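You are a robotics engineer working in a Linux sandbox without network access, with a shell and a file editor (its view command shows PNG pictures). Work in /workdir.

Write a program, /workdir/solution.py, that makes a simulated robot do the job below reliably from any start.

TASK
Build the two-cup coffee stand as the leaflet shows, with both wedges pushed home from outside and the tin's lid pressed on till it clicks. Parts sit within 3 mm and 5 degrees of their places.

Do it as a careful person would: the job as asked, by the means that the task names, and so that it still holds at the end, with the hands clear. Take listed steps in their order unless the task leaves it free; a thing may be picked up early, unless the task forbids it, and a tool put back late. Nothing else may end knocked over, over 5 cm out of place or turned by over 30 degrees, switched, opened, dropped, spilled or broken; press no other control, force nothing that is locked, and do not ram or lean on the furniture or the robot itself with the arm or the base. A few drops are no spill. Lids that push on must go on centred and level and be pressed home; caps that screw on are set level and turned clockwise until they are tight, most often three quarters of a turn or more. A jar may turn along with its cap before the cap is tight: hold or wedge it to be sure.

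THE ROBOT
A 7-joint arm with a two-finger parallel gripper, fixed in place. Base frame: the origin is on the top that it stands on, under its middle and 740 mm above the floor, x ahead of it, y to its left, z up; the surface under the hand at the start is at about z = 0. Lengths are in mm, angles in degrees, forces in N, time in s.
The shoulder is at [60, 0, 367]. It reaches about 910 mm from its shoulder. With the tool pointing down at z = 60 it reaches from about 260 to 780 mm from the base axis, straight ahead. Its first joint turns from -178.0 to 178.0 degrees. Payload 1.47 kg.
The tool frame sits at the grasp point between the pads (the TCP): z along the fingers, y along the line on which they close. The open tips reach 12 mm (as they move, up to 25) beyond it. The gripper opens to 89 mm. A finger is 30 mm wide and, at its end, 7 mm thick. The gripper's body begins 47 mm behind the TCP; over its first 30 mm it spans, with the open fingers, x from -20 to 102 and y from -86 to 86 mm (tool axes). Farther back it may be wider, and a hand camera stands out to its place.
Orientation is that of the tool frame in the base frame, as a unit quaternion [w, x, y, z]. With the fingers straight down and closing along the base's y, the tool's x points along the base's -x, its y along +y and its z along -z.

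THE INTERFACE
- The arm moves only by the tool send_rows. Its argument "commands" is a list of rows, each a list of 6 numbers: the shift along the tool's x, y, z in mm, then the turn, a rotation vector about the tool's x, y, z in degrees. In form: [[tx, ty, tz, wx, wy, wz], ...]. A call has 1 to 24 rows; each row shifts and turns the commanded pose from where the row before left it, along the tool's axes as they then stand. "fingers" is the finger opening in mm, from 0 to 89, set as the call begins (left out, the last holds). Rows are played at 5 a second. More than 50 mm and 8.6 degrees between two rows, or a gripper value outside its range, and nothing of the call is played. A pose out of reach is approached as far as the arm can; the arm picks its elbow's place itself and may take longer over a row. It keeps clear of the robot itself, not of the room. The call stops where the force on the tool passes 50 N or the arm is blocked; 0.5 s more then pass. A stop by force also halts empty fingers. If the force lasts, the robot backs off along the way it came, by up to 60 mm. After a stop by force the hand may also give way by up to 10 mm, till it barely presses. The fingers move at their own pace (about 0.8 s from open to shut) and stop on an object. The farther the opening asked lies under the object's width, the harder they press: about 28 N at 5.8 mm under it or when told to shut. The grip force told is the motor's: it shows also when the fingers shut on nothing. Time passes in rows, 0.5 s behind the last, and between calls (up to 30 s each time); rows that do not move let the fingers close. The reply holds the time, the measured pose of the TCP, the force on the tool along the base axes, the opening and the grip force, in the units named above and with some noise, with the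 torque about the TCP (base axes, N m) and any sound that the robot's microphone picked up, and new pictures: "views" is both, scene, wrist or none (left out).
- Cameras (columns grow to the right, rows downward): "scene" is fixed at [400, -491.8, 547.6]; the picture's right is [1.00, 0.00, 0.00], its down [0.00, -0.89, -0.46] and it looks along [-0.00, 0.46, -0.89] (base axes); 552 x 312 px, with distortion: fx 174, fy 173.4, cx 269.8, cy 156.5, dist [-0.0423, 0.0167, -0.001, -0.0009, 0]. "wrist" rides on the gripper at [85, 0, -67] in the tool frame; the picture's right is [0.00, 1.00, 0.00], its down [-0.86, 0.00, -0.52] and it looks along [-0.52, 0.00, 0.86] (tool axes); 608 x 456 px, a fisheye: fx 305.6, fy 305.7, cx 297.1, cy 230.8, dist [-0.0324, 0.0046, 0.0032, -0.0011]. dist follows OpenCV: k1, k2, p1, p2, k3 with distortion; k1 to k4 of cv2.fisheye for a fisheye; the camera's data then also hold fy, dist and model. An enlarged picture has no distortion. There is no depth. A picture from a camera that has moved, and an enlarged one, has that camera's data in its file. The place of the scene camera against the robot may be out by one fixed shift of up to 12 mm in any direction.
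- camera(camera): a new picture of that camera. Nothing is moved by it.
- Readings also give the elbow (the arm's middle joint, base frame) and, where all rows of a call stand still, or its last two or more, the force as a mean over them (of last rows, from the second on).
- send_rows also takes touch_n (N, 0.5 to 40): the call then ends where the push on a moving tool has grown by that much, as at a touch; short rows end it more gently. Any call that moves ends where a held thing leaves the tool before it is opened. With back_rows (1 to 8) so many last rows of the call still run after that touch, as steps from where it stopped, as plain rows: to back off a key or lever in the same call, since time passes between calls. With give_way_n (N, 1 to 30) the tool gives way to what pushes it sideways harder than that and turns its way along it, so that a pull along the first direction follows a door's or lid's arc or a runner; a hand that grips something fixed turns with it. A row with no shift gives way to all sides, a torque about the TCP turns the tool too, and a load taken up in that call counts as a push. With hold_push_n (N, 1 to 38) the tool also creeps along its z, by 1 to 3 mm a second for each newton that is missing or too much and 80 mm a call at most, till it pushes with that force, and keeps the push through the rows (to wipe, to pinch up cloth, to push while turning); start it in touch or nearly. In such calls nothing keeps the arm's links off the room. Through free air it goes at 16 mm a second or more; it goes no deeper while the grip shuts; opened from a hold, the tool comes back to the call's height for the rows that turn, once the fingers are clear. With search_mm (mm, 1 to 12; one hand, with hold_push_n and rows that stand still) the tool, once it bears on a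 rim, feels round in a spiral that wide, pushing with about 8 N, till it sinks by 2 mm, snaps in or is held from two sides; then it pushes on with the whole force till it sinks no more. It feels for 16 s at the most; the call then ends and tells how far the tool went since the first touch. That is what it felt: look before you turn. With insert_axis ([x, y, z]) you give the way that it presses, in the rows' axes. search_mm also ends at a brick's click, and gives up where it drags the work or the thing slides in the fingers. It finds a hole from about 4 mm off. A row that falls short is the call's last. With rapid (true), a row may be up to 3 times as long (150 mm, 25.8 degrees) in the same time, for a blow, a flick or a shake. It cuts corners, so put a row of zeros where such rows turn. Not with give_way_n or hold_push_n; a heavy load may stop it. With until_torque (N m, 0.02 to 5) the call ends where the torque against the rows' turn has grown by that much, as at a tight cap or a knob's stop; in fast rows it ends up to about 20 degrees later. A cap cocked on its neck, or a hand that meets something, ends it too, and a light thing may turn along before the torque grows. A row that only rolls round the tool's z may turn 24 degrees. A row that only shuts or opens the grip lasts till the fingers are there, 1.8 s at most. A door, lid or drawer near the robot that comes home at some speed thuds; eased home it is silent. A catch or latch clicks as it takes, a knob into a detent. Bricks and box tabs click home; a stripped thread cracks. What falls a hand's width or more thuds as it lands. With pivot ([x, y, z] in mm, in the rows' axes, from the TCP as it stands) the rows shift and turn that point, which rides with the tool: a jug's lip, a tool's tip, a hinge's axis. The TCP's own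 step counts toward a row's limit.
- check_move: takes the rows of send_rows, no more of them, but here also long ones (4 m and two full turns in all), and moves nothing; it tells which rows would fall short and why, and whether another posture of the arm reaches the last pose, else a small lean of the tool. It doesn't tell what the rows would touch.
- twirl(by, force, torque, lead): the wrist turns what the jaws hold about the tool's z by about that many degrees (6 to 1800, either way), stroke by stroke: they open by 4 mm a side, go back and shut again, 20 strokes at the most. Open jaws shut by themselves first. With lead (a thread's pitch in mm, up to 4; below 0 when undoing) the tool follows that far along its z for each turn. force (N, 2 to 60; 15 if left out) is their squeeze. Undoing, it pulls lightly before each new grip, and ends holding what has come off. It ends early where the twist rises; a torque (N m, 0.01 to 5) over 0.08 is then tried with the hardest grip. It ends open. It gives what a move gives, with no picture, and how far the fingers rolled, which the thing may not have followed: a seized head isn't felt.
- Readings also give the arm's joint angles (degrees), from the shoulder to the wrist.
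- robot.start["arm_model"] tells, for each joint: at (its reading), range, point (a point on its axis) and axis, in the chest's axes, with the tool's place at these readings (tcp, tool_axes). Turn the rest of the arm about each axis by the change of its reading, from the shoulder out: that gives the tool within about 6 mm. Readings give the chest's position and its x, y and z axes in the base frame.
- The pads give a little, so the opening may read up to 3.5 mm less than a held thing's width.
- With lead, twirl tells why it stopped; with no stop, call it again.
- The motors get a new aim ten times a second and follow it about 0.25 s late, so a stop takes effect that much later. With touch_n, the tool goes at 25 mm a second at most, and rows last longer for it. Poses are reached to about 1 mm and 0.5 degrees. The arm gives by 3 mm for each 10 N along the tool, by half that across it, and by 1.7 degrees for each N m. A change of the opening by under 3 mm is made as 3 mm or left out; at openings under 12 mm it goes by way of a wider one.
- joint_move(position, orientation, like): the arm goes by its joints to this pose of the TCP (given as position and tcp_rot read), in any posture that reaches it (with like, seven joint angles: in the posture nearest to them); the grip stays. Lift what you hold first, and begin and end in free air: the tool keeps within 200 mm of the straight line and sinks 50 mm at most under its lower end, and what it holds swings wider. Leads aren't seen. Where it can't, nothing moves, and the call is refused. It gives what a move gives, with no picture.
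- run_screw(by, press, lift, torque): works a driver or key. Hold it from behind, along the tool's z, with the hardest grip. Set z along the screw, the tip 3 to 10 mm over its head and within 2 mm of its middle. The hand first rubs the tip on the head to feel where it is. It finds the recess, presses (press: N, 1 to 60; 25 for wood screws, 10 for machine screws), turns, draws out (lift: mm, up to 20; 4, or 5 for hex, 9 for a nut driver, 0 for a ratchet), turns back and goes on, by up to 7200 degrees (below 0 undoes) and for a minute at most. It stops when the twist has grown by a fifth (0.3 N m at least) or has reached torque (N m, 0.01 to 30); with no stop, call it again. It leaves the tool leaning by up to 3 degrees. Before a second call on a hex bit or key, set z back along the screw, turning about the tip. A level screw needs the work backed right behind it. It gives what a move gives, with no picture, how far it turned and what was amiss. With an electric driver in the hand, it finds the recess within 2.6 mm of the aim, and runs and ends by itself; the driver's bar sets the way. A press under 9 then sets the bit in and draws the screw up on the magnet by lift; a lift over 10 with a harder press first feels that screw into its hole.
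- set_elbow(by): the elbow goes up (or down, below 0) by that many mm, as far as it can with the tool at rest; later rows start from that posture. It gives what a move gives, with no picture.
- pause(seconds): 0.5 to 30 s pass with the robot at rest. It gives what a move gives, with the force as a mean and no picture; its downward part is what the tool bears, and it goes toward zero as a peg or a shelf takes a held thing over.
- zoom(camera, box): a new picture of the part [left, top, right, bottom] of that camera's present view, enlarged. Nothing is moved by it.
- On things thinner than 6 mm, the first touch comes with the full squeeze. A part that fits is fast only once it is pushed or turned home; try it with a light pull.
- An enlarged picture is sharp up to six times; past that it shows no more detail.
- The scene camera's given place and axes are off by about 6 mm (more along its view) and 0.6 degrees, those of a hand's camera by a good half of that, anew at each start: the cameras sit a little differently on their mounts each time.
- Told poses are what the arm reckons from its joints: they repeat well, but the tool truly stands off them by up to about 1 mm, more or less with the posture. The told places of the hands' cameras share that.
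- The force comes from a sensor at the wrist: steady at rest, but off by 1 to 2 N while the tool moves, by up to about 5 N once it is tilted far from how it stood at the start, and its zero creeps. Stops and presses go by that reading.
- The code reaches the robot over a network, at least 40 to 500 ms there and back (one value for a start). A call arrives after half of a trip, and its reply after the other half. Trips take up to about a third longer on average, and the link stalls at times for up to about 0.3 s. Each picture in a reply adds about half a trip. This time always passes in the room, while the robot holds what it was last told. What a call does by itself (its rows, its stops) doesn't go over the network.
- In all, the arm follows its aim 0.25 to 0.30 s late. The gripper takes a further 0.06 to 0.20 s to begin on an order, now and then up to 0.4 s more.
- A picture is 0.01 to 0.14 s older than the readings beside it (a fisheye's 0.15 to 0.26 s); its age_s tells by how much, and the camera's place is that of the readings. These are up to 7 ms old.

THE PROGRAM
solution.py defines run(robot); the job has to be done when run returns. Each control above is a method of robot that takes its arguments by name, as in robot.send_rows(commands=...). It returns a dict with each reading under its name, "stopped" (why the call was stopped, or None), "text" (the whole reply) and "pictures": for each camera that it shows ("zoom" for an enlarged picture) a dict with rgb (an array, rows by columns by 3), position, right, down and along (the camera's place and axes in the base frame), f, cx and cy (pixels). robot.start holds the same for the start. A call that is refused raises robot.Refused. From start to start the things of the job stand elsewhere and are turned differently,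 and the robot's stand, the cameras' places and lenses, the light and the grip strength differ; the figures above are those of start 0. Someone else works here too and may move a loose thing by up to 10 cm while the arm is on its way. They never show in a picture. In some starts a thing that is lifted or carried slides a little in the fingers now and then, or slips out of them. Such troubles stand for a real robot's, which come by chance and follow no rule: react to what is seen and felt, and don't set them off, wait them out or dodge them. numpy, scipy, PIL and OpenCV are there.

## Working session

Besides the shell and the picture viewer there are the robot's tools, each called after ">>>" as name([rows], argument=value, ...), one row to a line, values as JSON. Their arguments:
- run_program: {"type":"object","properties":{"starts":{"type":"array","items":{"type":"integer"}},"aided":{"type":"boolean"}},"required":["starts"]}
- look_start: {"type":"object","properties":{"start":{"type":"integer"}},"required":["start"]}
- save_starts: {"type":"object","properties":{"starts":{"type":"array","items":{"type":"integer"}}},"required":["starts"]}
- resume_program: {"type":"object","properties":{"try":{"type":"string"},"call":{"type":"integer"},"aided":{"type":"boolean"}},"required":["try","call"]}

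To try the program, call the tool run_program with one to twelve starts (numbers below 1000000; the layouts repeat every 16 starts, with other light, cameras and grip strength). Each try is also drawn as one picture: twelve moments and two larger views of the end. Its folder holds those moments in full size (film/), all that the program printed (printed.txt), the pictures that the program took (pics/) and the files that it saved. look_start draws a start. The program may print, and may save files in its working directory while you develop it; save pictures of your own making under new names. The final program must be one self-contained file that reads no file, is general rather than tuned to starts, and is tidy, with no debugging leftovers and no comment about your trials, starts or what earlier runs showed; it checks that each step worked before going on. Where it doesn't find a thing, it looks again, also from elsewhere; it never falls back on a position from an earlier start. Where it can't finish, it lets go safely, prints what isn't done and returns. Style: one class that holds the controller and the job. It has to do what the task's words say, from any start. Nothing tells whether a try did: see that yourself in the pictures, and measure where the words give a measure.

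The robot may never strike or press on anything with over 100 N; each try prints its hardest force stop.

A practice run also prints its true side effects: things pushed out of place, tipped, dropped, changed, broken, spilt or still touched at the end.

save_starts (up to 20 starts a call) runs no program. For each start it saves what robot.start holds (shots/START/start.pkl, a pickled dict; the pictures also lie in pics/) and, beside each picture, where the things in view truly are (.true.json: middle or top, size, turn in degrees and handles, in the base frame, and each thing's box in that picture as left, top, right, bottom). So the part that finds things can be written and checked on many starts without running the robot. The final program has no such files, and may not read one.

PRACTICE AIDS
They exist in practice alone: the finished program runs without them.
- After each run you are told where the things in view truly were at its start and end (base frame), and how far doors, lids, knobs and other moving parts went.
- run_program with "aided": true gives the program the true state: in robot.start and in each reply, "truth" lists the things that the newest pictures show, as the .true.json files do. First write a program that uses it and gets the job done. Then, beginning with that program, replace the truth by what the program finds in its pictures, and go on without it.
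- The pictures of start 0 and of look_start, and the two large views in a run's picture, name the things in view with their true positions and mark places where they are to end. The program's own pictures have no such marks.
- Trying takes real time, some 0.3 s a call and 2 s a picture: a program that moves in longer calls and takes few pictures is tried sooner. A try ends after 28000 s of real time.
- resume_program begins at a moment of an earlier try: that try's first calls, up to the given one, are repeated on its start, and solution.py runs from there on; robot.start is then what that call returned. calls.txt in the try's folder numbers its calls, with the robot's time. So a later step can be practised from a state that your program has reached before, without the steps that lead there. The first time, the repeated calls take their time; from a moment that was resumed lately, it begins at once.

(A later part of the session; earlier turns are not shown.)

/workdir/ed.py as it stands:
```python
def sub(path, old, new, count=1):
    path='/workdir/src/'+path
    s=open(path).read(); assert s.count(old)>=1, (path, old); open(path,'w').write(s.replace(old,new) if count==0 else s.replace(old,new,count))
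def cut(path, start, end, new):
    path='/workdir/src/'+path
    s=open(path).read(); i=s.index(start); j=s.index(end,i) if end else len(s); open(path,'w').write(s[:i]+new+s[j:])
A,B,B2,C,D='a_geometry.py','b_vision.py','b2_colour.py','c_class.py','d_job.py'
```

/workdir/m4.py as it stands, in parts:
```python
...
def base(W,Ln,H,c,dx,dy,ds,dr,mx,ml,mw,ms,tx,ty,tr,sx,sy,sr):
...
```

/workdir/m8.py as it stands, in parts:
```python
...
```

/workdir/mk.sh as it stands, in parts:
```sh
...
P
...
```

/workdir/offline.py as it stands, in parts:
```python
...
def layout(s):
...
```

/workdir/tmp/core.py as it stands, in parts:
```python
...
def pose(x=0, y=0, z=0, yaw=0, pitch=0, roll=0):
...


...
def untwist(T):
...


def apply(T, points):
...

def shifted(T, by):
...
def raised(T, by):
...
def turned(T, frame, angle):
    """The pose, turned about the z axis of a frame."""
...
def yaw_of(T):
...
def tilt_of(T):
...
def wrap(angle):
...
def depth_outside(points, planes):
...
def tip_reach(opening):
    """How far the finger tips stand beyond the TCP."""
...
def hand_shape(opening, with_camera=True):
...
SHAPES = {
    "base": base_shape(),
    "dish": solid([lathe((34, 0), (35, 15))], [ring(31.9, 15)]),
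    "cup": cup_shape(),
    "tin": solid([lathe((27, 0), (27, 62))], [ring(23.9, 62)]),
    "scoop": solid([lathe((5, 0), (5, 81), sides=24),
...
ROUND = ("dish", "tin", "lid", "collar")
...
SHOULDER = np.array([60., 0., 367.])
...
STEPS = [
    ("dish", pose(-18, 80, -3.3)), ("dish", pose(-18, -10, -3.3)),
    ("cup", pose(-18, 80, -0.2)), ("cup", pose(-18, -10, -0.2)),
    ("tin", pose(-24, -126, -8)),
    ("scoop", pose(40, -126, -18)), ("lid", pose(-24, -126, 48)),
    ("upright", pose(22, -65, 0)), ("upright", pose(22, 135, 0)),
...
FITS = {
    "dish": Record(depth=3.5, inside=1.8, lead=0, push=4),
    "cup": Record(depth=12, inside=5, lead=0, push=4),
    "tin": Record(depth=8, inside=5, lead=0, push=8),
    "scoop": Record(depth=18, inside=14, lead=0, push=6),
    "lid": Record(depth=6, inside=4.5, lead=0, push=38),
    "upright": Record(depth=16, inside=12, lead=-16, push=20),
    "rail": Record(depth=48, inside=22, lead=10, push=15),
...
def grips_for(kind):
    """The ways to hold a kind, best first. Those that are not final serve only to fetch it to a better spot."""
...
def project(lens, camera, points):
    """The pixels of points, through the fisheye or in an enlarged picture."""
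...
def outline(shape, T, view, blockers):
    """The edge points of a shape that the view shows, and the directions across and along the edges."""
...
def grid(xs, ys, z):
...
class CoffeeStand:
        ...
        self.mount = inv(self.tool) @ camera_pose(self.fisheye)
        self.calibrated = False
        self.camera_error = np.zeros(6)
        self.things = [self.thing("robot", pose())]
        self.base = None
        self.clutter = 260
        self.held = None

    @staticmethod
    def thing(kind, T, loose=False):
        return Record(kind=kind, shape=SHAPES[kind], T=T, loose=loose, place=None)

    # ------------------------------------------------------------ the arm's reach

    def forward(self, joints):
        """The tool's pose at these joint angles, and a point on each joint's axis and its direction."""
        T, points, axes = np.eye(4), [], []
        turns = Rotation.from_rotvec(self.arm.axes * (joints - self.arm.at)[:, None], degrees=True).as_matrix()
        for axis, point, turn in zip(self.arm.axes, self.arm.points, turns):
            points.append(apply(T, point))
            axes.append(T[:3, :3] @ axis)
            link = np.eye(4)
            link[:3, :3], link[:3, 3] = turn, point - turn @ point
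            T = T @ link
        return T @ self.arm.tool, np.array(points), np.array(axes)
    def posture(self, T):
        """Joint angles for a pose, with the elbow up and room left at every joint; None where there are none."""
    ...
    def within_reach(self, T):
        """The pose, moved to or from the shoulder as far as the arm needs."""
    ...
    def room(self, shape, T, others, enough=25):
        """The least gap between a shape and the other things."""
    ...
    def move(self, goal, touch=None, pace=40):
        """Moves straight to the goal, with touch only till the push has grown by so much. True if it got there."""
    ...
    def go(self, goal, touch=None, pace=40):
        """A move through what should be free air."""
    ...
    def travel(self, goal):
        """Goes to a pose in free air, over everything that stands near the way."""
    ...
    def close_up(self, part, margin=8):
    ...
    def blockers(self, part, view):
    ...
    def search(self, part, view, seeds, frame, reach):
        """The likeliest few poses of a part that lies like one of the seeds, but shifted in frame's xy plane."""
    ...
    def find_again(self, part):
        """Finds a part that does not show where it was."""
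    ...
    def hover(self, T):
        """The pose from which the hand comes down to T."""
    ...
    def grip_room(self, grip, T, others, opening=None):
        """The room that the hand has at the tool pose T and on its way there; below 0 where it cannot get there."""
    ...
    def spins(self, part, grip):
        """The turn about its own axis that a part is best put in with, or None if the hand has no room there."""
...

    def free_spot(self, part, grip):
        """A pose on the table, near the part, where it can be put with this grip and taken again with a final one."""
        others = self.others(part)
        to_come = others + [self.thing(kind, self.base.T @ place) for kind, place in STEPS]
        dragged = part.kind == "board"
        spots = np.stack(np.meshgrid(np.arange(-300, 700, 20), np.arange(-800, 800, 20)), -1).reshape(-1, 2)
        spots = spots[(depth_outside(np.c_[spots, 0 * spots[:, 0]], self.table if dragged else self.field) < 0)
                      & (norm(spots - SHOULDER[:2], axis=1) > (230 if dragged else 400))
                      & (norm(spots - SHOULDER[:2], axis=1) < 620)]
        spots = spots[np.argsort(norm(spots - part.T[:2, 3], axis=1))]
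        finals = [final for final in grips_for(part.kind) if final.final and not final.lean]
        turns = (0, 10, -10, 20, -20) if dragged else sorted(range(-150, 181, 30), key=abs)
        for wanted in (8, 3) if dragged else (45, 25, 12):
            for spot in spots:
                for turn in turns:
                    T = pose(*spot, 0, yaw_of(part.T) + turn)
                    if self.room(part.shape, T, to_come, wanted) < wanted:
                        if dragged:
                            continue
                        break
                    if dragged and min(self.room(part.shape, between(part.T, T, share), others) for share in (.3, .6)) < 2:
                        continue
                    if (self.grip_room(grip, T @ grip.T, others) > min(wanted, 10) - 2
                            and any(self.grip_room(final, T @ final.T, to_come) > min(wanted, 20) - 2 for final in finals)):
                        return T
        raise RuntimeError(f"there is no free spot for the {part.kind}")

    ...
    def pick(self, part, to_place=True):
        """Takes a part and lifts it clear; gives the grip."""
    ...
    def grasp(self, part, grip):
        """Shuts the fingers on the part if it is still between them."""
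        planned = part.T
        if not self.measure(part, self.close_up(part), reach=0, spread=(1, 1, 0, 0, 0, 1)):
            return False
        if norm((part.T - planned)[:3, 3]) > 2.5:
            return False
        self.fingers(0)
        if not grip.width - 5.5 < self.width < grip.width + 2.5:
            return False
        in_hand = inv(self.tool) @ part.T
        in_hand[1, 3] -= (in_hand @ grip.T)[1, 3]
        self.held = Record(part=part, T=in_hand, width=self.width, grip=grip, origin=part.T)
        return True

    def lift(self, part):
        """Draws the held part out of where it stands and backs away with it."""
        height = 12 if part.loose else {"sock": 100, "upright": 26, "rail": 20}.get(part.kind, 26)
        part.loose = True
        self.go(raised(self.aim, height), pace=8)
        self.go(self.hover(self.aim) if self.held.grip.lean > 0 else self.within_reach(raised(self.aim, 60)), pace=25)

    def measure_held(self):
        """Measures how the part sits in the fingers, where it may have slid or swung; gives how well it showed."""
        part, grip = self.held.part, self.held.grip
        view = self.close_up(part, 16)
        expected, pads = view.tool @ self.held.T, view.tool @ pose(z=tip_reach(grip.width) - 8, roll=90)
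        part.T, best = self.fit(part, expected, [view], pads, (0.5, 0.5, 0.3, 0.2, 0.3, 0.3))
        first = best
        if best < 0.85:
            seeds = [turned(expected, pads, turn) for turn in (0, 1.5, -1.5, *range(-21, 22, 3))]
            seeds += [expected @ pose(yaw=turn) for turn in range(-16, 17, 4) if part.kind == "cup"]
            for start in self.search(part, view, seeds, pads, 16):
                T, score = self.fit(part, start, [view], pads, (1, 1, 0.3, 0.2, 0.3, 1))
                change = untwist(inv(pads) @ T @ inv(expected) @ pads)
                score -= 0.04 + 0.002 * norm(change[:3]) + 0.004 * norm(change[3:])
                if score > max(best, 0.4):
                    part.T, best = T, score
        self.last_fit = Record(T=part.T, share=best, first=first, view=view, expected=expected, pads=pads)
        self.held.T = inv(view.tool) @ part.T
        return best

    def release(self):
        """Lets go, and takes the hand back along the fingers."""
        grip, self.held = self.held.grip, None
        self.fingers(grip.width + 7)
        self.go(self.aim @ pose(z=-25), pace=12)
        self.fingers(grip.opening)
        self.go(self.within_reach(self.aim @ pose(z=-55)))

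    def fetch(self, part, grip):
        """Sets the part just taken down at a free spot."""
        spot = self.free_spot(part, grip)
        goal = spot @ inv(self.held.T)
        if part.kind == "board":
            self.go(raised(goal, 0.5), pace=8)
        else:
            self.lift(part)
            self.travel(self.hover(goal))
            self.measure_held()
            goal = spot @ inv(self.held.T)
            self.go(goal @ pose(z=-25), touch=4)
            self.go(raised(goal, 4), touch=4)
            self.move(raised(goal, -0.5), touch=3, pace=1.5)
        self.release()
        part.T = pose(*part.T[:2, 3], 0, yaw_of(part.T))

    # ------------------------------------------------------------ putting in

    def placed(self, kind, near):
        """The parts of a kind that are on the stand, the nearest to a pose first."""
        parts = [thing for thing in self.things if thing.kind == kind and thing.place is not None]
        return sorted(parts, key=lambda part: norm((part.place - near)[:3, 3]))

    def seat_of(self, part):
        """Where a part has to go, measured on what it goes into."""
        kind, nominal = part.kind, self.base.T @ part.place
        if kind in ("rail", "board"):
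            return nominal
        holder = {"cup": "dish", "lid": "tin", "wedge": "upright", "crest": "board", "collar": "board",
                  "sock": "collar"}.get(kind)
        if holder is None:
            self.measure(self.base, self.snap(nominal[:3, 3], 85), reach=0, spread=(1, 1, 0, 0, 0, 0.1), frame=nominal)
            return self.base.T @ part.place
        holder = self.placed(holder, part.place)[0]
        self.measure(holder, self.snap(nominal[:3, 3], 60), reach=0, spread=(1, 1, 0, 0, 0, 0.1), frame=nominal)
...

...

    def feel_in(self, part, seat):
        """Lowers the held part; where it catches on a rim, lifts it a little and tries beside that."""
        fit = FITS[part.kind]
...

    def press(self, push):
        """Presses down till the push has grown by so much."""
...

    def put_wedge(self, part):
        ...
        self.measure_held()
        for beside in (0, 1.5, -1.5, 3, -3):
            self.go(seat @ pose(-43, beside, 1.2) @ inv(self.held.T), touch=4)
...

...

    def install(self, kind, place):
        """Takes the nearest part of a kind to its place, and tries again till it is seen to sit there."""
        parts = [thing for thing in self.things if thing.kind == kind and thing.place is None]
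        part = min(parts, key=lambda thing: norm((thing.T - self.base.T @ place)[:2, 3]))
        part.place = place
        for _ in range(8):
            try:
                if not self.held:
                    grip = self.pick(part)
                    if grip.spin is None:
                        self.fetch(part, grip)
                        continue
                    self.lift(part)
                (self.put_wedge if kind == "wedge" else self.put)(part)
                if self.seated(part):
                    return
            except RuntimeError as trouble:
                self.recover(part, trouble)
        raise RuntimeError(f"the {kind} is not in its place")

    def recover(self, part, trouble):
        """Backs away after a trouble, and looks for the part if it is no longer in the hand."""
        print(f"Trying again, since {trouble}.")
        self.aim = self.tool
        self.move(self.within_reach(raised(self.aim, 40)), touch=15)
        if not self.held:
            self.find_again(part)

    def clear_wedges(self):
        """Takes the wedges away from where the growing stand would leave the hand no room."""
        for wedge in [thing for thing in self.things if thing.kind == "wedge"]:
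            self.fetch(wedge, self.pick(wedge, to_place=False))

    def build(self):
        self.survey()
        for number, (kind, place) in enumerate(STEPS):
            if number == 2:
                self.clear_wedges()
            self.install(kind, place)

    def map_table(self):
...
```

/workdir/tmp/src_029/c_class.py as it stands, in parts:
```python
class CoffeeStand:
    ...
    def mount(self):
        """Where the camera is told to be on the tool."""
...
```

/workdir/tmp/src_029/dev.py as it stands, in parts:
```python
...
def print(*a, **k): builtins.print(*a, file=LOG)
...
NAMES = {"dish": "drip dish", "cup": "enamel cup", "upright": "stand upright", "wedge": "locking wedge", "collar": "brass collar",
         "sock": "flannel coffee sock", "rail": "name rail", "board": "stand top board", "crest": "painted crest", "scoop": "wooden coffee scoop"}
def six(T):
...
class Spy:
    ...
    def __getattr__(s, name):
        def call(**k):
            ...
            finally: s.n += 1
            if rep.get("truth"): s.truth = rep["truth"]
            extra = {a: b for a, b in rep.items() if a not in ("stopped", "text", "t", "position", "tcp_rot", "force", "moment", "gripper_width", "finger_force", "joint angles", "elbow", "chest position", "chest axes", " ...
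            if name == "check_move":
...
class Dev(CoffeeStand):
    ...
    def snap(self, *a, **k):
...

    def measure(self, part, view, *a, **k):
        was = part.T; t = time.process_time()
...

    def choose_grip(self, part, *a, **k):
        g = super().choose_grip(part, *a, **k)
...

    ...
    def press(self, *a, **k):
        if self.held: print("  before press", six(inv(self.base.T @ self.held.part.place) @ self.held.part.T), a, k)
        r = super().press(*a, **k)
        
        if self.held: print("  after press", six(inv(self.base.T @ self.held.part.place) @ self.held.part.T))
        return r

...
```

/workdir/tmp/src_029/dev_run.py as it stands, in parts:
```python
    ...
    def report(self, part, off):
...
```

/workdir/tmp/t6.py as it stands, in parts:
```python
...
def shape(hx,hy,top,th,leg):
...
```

View /workdir/tmp/a.png

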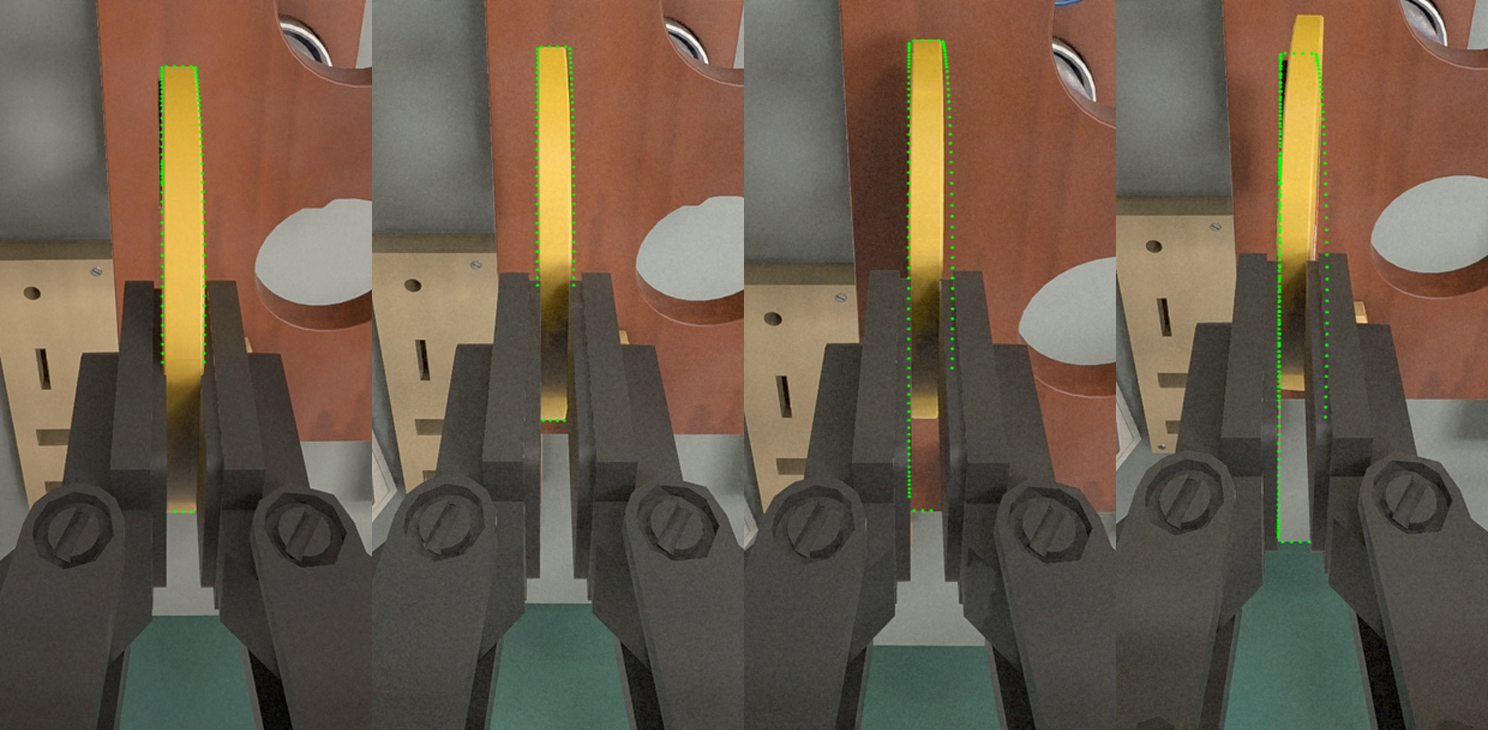

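```bash
cd /workdir && python - <<'E'
from ed import *
cut(D,'    def measure_held(self):','    def release(self):','''    def measure_held(self):
        """Measures how the part sits in the fingers, where it may have slid or swung; gives how well it showed."""
        part, grip = self.held.part, self.held.grip
        view = self.close_up(part, 20)
        expected, pads = view.tool @ self.held.T, view.tool @ pose(z=tip_reach(grip.width) - 8, roll=90)
        part.T, best = self.fit(part, expected, [view], pads, (0.5, 0.5, 0.3, 0.2, 0.3, 0.3))
        first = best
        if best < 0.85:
            seeds = [turned(expected, pads, turn) for turn in (1.5, -1.5, *range(-21, 22, 3)) if turn]
            seeds += [expected @ pose(yaw=turn) for turn in range(-16, 17, 4) if turn and part.kind == "cup"]
            for start in self.search(part, view, [expected], pads, 25) + self.search(part, view, seeds, pads, 16):
                T, score = self.fit(part, start, [view], pads, (1, 1, 0.3, 0.2, 0.3, 0.7))
                change = T @ inv(expected)
                slide = apply(change, pads[:3, 3]) - pads[:3, 3]
                score -= 0.04 + 0.008 * (norm([*slide[:2], max(0, slide[2])]) + norm(untwist(change)[3:]))
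                if score > max(best, 0.35):
                    part.T, best = T, score
        self.last_fit = Record(T=part.T, share=best, first=first, view=view, expected=expected, pads=pads)
        self.held.T = inv(view.tool) @ part.T
        return best

    def over_bare_table(self, goal):
        """The tool's pose, moved sideways till the camera has nothing but the table behind the held part."""
        part, others = self.held.part, self.others(self.held.part)
        eye, middle = apply(goal, self.mount[:3, 3]), apply(goal @ self.held.T, part.shape.middle)
        behind = eye + (middle - eye) * eye[2] / (eye[2] - middle[2])
        for wanted in (60, 40, 25):
            for spot in self.spots(self.table, behind):
                T = shifted(goal, np.r_[spot, 0] - behind)
                if (self.room(SHAPES["dish"], pose(*spot), others, wanted) >= wanted and self.posture(T) is not None
                        and self.room(hand_shape(40), T, others) > 20 < self.room(part.shape, T @ self.held.T, others)):
                    return T
        return goal

''')
sub(D,'''        spots = np.stack(np.meshgrid(np.arange(-300, 700, 20), np.arange(-800, 800, 20)), -1).reshape(-1, 2)
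        spots = spots[(depth_outside(np.c_[spots, 0 * spots[:, 0]], self.table if dragged else self.field) < 0)
                      & (norm(spots - SHOULDER[:2], axis=1) > (230 if dragged else 400))
                      & (norm(spots - SHOULDER[:2], axis=1) < 620)]
        spots = spots[np.argsort(norm(spots - part.T[:2, 3], axis=1))]
''','''        spots = self.spots(self.table, part.T[:3, 3]) if dragged else self.spots(self.field, part.T[:3, 3], 400)
''')
sub(D,'''    def free_spot(self, part, grip):''','''    @staticmethod
    def spots(area, near, inner=230):
        """Points of an area of the table that are within easy reach, the nearest to a point first."""
        spots = grid(range(-300, 700, 20), range(-800, 800, 20), 0)
        reach = norm((spots - SHOULDER)[:, :2], axis=1)
        spots = spots[(depth_outside(spots, area) < 0) & (reach > inner) & (reach < 620), :2]
        return spots[np.argsort(norm(spots - near[:2], axis=1))]

    def free_spot(self, part, grip):''')
sub(D,'''        if not self.measure(part, self.close_up(part), reach=0, spread=(1, 1, 0, 0, 0, 1)):''','''        if not self.measure(part, self.close_up(part), spread=(1, 1, 0, 0, 0, 1), least=0.33):''')
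cut(D,'''        height = 12 if part.loose else''','''    def measure_held''','''        height, part.loose = 12 if part.loose else FITS[part.kind].depth + 10, True
        self.go(raised(self.aim, height), pace=8)
        clear = self.hover(self.aim) if self.held.grip.lean > 0 else self.within_reach(raised(self.aim, 60))
        if clear is not None:
            self.go(clear, pace=25)

''')
cut(D,'''        goal = spot @ inv(self.held.T)
        if part.kind == "board":''','''    # ------------------------------------------------------------ putting in''','''        if part.kind == "board":
            self.go(raised(self.aim, 8), pace=4)
            self.go(raised(spot, 8) @ inv(self.held.T), touch=10)
        else:
            self.lift(part)
            self.travel(self.hover(spot @ inv(self.held.T)))
            self.measure_held()
            self.go(spot @ inv(self.held.T) @ pose(z=-25), touch=4)
        self.set_down(spot)

    def set_down(self, T):
        """Lowers the held part till it stands at about this pose, and lets go."""
        part, goal = self.held.part, T @ inv(self.held.T)
        if self.move(raised(goal, 5), touch=4):
            self.move(raised(goal, -3), touch=3, pace=1.5)
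        self.release()
        part.T = shifted(T, (part.T - T)[:3, 3] * [1, 1, 0])

''')
cut(D,'''        if holder is None:''','''    def feel_in(''','''        holder = self.base if holder is None else self.placed(holder, part.place)[0]
        view = self.snap(nominal[:3, 3], 85 if holder is self.base else 60)
        self.measure(holder, view, spread=(1, 1, 0, 0, 0, 0.1), frame=nominal, least=0.33)
        if holder is self.base:
            return self.base.T @ part.place
        seat = holder.T @ inv(holder.place) @ part.place
        return shifted(nominal, (seat - nominal)[:3, 3]) if holder.kind in ROUND else seat

    def bring(self, over, low):
        """Measures the held part in the fingers and carries it by the pose over to the pose low."""
        self.travel(over @ inv(self.held.T))
        if self.held.part.kind == "upright" or self.measure_held() < 0.6:
            self.travel(self.over_bare_table(self.aim))
            self.measure_held()
            self.travel(over @ inv(self.held.T))
        self.go(low @ inv(self.held.T), touch=4)

    def put(self, part):
        """Carries the held part to its seat, feels it in and presses it home."""
        fit, spin = FITS[part.kind], pose(yaw=self.held.grip.spin)
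        seat = self.base.T @ part.place @ spin
        self.bring(raised(seat, fit.depth + 45), raised(seat, fit.depth + 14))
        seat = self.seat_of(part) @ spin
        self.sounds = []
        self.feel_in(part, seat)
        self.press(part, seat)
        part.loose = False
        self.release()
        part.T = seat

    def seated(self, part):
        """Looks whether a part sits in its place."""
        seat, turns = part.T, (0,) if part.kind in ROUND else (0, 4, -4)
        if not self.measure(part, self.close_up(part, 12), 8, turns, (2, 2, 1, 2, 2, 2)):
            raise RuntimeError(f"the {part.kind} is not seen in its place")
        off = untwist(inv(seat) @ part.T)
        self.report(part, off)
        return norm(apply(part.T, part.shape.middle) - apply(seat, part.shape.middle)) < 2.5 and norm(off[3:]) < 3.5

''')
cut(D,'''    def press(self, push):''','''        for beside in (0, 1.5''','''    def press(self, part, seat):
        """Presses the held part home; the arm gives way, so it is sent some way deeper than the seat."""
        push = FITS[part.kind].push
        self.move(raised(self.aim, (seat - part.T)[2, 3] - 0.5 * push - 3), touch=push, pace=1 + push / 30)
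        if (part.T - seat)[2, 3] > 3.5 or part.kind == "lid" and "snap" not in self.sounds:
            raise RuntimeError(f"the {part.kind} does not go home")

    def put_wedge(self, part):
        """Slides the held wedge's tip into its hole, as far as it goes freely."""
        seat = self.base.T @ part.place
        self.bring(seat @ pose(-46, 0, 50), seat @ pose(-46, 0, 12))
        seat = self.seat_of(part)
''')
sub(A,'inside=12, lead=-16, push=20','inside=11, lead=-16, push=10')
sub(A,'push=15','push=10',0)
cut(D,'''    def install(self, kind, place):''','''    def build(self):''','''    def install(self, kind, place):
        """Takes the nearest part of a kind to its place, and tries again till it is seen to sit there."""
        parts = [thing for thing in self.things if thing.kind == kind and thing.place is None]
        part = min(parts, key=lambda thing: norm((thing.T - self.base.T @ place)[:2, 3]))
        part.place, doubts = place, 0
        for _ in range(10):
            try:
                if not self.held:
                    grip = self.pick(part)
                    if grip.spin is None:
                        self.fetch(part, grip)
                        continue
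                    self.lift(part)
                (self.put_wedge if kind == "wedge" else self.put)(part)
                doubts += 1
                if self.seated(part) or doubts > 2 or kind in ("lid", "wedge"):
                    return
            except RuntimeError as trouble:
                self.recover(part, trouble)
        raise RuntimeError(f"the {kind} is not in its place")

    def recover(self, part, trouble):
        """Backs away after a trouble, and looks for the part if it is no longer in the hand."""
        print(f"Trying again, since {trouble}.")
        self.aim = self.tool
        clear = self.within_reach(raised(self.aim, 50))
        if clear is not None:
            self.move(clear, touch=15)
        if not self.held:
            self.find_again(part)

    def clear_wedges(self):
        """Takes the wedges away from where the growing stand would leave the hand no room."""
        for wedge in [thing for thing in self.things if thing.kind == "wedge"]:
            for _ in range(4):
                try:
                    self.fetch(wedge, self.held.grip if self.held else self.pick(wedge, to_place=False))
                    break
                except RuntimeError as trouble:
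                    self.recover(wedge, trouble)

''')
# dev
cut('dev.py','    def measure(self, part, view, *a, **k):','    def choose_grip','''    def true(self, part, T):
        """error of the bbox centre against the nearest true thing of that kind"""
        name = NAMES.get(part.kind, part.kind)
        L = [t for t in self.robot.truth or [] if t["name"].endswith(name) or t["name"].split()[-1] == part.kind]
        if not L: return ""
        c = apply(T, part.shape.middle); t = min(L, key=lambda t: norm(t["centre"] - c))
        return f" TRUE{(t['centre'] - c).round(1)} y{'' if part.kind in ROUND else round(wrap(t['yaw'] + (0 if part.kind == 'wedge' else 90) - yaw_of(T)))} t{t['tilt']}/{tilt_of(T):.0f}"

    def draw(self, part, view, was, T, ok, share, **extra):
        if SAVE:
            im = np.ascontiguousarray((255 * (view.rgb / 255.) ** 0.7).astype(np.uint8)[..., ::-1])
            P = outline(part.shape, T, view, self.blockers(part, view))[0]
            for uv in project(view.lens, view.camera, apply(T, P)):
                cv2.circle(im, tuple(int(x * 16) for x in uv), 14, (0, 255, 0) if ok else (255, 0, 255), -1, cv2.LINE_AA, 4)
            cv2.putText(im, f"v{view.number} {part.kind} {share:.2f}", (5, 22), 0, 0.7, (0, 255, 255), 2)
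            cv2.imwrite(f"f{view.number:03d}{part.kind}.jpg", im)
            pickle.dump(dict(kind=part.kind, was=was, T=T, index=[t is part for t in self.things].index(True), **extra), open(f"f{view.number:03d}{part.kind}.pkl", "wb"))

    def measure(self, part, view, *a, **k):
        was = part.T
        ok = super().measure(part, view, *a, **k)
        T = self.last_fit.T
        print(f" v{view.number} {part.kind} {'ok' if ok else 'MISS'} {self.last_fit.share:.2f} at {six(T).round(1)} d {untwist(inv(was) @ T).round(1)}{self.true(part, T)}")
        self.draw(part, view, was, T, ok, self.last_fit.share, a=a, k=k)
        return ok

    def measure_held(self):
        r = super().measure_held(); L, part = self.last_fit, self.held.part
        print(f" v{L.view.number} held {part.kind} {L.first:.2f} {r:.2f} at {six(L.T).round(1)} d {untwist(inv(L.pads) @ L.T @ inv(L.expected) @ L.pads).round(1)}{self.true(part, L.T)}")
        self.draw(part, L.view, L.expected, L.T, True, r, grip=self.held.grip)
        return r

''')
sub('dev.py','''print("  before press", six(inv(self.base.T @ self.held.part.place) @ self.held.part.T), a, k)''','''print("  before press", six(inv(a[1]) @ self.held.part.T))''')
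sub('dev.py','''print("  after press", six(inv(self.base.T @ self.held.part.place) @ self.held.part.T))''','''print("  after press", six(inv(a[1]) @ self.held.part.T))''')
sub('dev.py','''            if rep.get("truth"): s.truth = rep["truth"]
''','''            if rep.get("truth") and rep.get("pictures"): s.truth = rep["truth"]
''')
E
./mk.sh '' && OMP_NUM_THREADS=1 python m8.py 10 | grep crest; OMP_NUM_THREADS=1 timeout 300 python offline.py | cut -c1-250 | head -4
```

```text
10 120 crest 0.31 0.81 [-3.2 14.6  0.1  0.1 -0.1 -9. ] old [-0.9  0.9  0.5] 0.3s
10 122 crest 0.44 0.71 [ -2.8  14.6  -0.4  -0.1   0.2 -18.1] old [  0.5   5.3 -21.3] 0.3s
10 126 crest 0.44 0.63 [  1.4   9.6  -0.3   0.    0.2 -12.1] old [-2.4 -2.  -3.1] 0.3s
10 127 crest 0.60 0.69 [-3.7 -7.4  0.2 -0.   0.1 -0.1] old [ 0.7  0.2 -0.1] 0.4s
10 128 crest 0.51 0.66 [-0.7 -9.5  0.3 -0.  -0.  -0. ] old [ 0.7  0.  -0.1] 0.4s
10 129 crest 0.58 0.63 [  1.4  15.5   0.2  -0.    0.1 -12.1] old [ 0.2  0.1 -0.1] 0.4s
10 130 crest 0.61 0.61 [ 0.1  0.   0.3  0.   0.1 -0. ] old [ 0.6  0.  -0.1] 0.4s
10 131 crest 0.62 0.65 [  5.2 -11.6   0.2   0.    0.    6. ] old [ 0.5 -3.  -3.1] 0.4s
10 132 crest 0.60 0.71 [ 3.3 -3.9  0.2 -0.   0.2 -0. ] old [ 2.  -2.1  3.1] 0.4s
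0 wedge[#24 l30 r6->180,-400 0s] wedge[#0 l0 r21->120,-560 0s] board[#2 l25 r25->280,100 0s] wedge[#0 l0 r25->180,-400 0s] wedge[#0 l0 r25->180,-400 0s] wedge[#0 l0 r25->180,-400 0s] collar[#136 l-32 r14->300,-560 1s] sock(#2 l-15 r9) 6s
1 wedge[#22 l40 r8->120,-560 0s] wedge[#0 l0 r25->200,-400 0s] board[#2 l25 r20->280,100 0s] wedge(#1 l0 r24) sock(#2 l-15 r9) 3s
2 wedge[#14 l30 r12->180,-420 0s] wedge[#0 l0 r25->260,-500 0s] board[#2 l25 r22->280,100 0s] wedge(#1 l0 r2) collar[#32 l-15 r25->200,-600 0s] collar[#30 l-15 r25->160,-600 0s] sock(#2 l-15 r9) 3s
3 wedge[#14 l30 r11->180,-400 0s] wedge[#0 l0 r16->220,-500 0s] board[#2 l25 r25->260,140 0s] wedge[#0 l0 r25->180,-400 0s] wedge[#0 l0 r25->180,-400 0s] wedge[#0 l0 r25->180,-400 0s] collar[#32 l-15 r25->200,-600 0s] collar[#142 l-32 r7->300,-560 2s
```

```bash
cd /workdir && cat > m9.py <<'E'
from offline import *
c=layout(0)
for kind,place in STEPS[:11]:
    parts=[t for t in c.things if t.kind==kind and t.place is None]
    if not parts: print('missing',kind); c.things.append(c.thing(kind,pose())); parts=c.things[-1:]
    parts[0].place=place; parts[0].T=c.base.T@place
w=[t for t in c.things if t.kind=='wedge']; w[0].T=pose(180,-400); w[1].T=pose(120,-560)
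for k in (11,12):
  w[0].place=STEPS[k][1]
  for g in grips_for('wedge')[:2]:
    T=c.base.T@w[0].place@g.T; T=shifted(T,-18*(c.base.T@w[0].place)[:3,0])
    print(k,c.spins(w[0],g),c.grip_room(g,T,c.others(w[0]),g.width+6),c.posture(T))
E
python m9.py
```

```text
missing tin
missing lid
11 None 2.5 [-21.98 -32.53   5.56 160.86   3.83  51.6  160.34]
11 0 2.500000000000007 [-16.61 -32.39   0.   160.88  -0.    51.5  -16.61]
12 0 2.499999999999993 [-52.56   0.89   0.   130.65  -0.    48.45 -52.55]
12 0 2.5 [-52.56   0.87   0.   130.67  -0.    48.45 127.45]
```

```bash
cd /workdir && python - <<'E'
from ed import *
sub(D,'''        finals = [final for final in grips_for(part.kind) if final.final and not final.lean]
''','''        finals = [final for final in grips_for(part.kind) if final.final and not final.lean]
        if part.place is not None and part.kind not in ROUND:
            finals = [final for final in finals if self.spins(part, final) is not None]
''')
E
./mk.sh '' && OMP_NUM_THREADS=1 timeout 500 python offline.py | cut -c1-330 | sed 's/ 0s\]/]/g; s/wedge/w/g; s/collar/c/g; s/sock(#2 l-15 r9)//'
```

```text
0 w[#24 l30 r6->180,-400] w[#0 l0 r21->120,-560] board[#2 l25 r25->280,100] w[#0 l0 r25->160,-400] w(#1 l0 r25) c[#136 l-32 r14->300,-560 1s]  6s
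1 w[#22 l40 r8->120,-560] w[#0 l0 r25->200,-400] board[#2 l25 r20->280,100] w(#1 l0 r24)  3s
2 w[#14 l30 r12->180,-420] w[#0 l0 r25->260,-500] board[#2 l25 r22->280,100] w(#1 l0 r2) c[#32 l-15 r25->200,-600] c[#30 l-15 r25->160,-600]  3s
3 w[#14 l30 r11->180,-400] w[#0 l0 r16->220,-500] board[#2 l25 r25->260,140] w[#0 l0 r25->160,-400] w(#1 l0 r25) c[#32 l-15 r25->200,-600] c[#142 l-32 r7->300,-560 1s]  7s
4 w[#14 l30 r11->280,-500] w[#0 l0 r6->180,-400] board[#2 l25 r25->280,100] w(#1 l0 r25) c[#38 l-15 r18->260,-580] c[#36 l-15 r25->200,-600]  4s
5 w[#24 l30 r14->300,-400] w[#0 l0 r13->240,-480] board[#2 l25 r24->240,200] board(#0 l0 r7) w(#1 l0 r25) sock(#3 l15 r8) 4s
6 w[#18 l20 r10->300,-500] w[#0 l0 r25->260,-580] board[#2 l25 r25->280,100] w(#1 l0 r23) c[#40 l-15 r10->260,-580] c[#36 l-15 r25->200,-600]  4s
7 w[#18 l20 r5->300,-500] w[#4 l20 r25->140,-400] board[#2 l25 r25->280,100] w(#1 l0 r25) c[#78 l-25 r10->260,-580]  4s
8 w[#24 l30 r20->180,-400] w[#0 l0 r20->240,-500] w[#0 l0 r25->160,-400] w(#1 l0 r18) c[#46 l-15 r21->260,-580] c[#36 l-15 r25->200,-600]  4s
9 w[#4 l20 r9->240,-480] w[#0 l0 r25->180,-400 1s] board[#2 l25 r25->260,140] w(#1 l0 r25) c[#38 l-15 r18->260,-580] c[#30 l-15 r25->200,-600]  4s
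10 w[#28 l30 r14->100,-400] w[#0 l0 r19->260,-520] board[#2 l25 r25->280,100] w(#1 l0 r25) c[#94 l-25 r12->260,-580 1s] c[#30 l-15 r25->180,-600]  6s
11 w[#8 l20 r15->120,-400] w[#0 l0 r25->180,-400] board[#2 l25 r25->280,100] w(#1 l0 r25) c[#34 l-15 r10->260,-580]  3s
12 w[#28 l30 r9->120,-400] w[#0 l0 r21->80,-520] board[#2 l25 r25->240,160] board(#0 l0 r7) w(#1 l0 r25) c[#36 l-15 r25->200,-600] sock(#4 l-25 r10) 3s
13 w[#18 l20 r15->300,-560 1s] w[#0 l0 r25->140,-400] board[#2 l25 r25->260,140] w(#1 l0 r25) c[#30 l-15 r25->200,-600]  4s
14 w[#14 l30 r6->180,-400] w[#4 l20 r18->220,-500] board[#2 l25 r25->260,140] w(#1 l0 r5) c[#32 l-15 r25->180,-600] c[#88 l-25 r15->260,-580]  4s
15 w[#18 l20 r12->180,-400] w[#0 l0 r25->80,-480] board[#2 l25 r23->240,160] w(#1 l0 r7) c[#36 l-15 r25->180,-600]  3s
```

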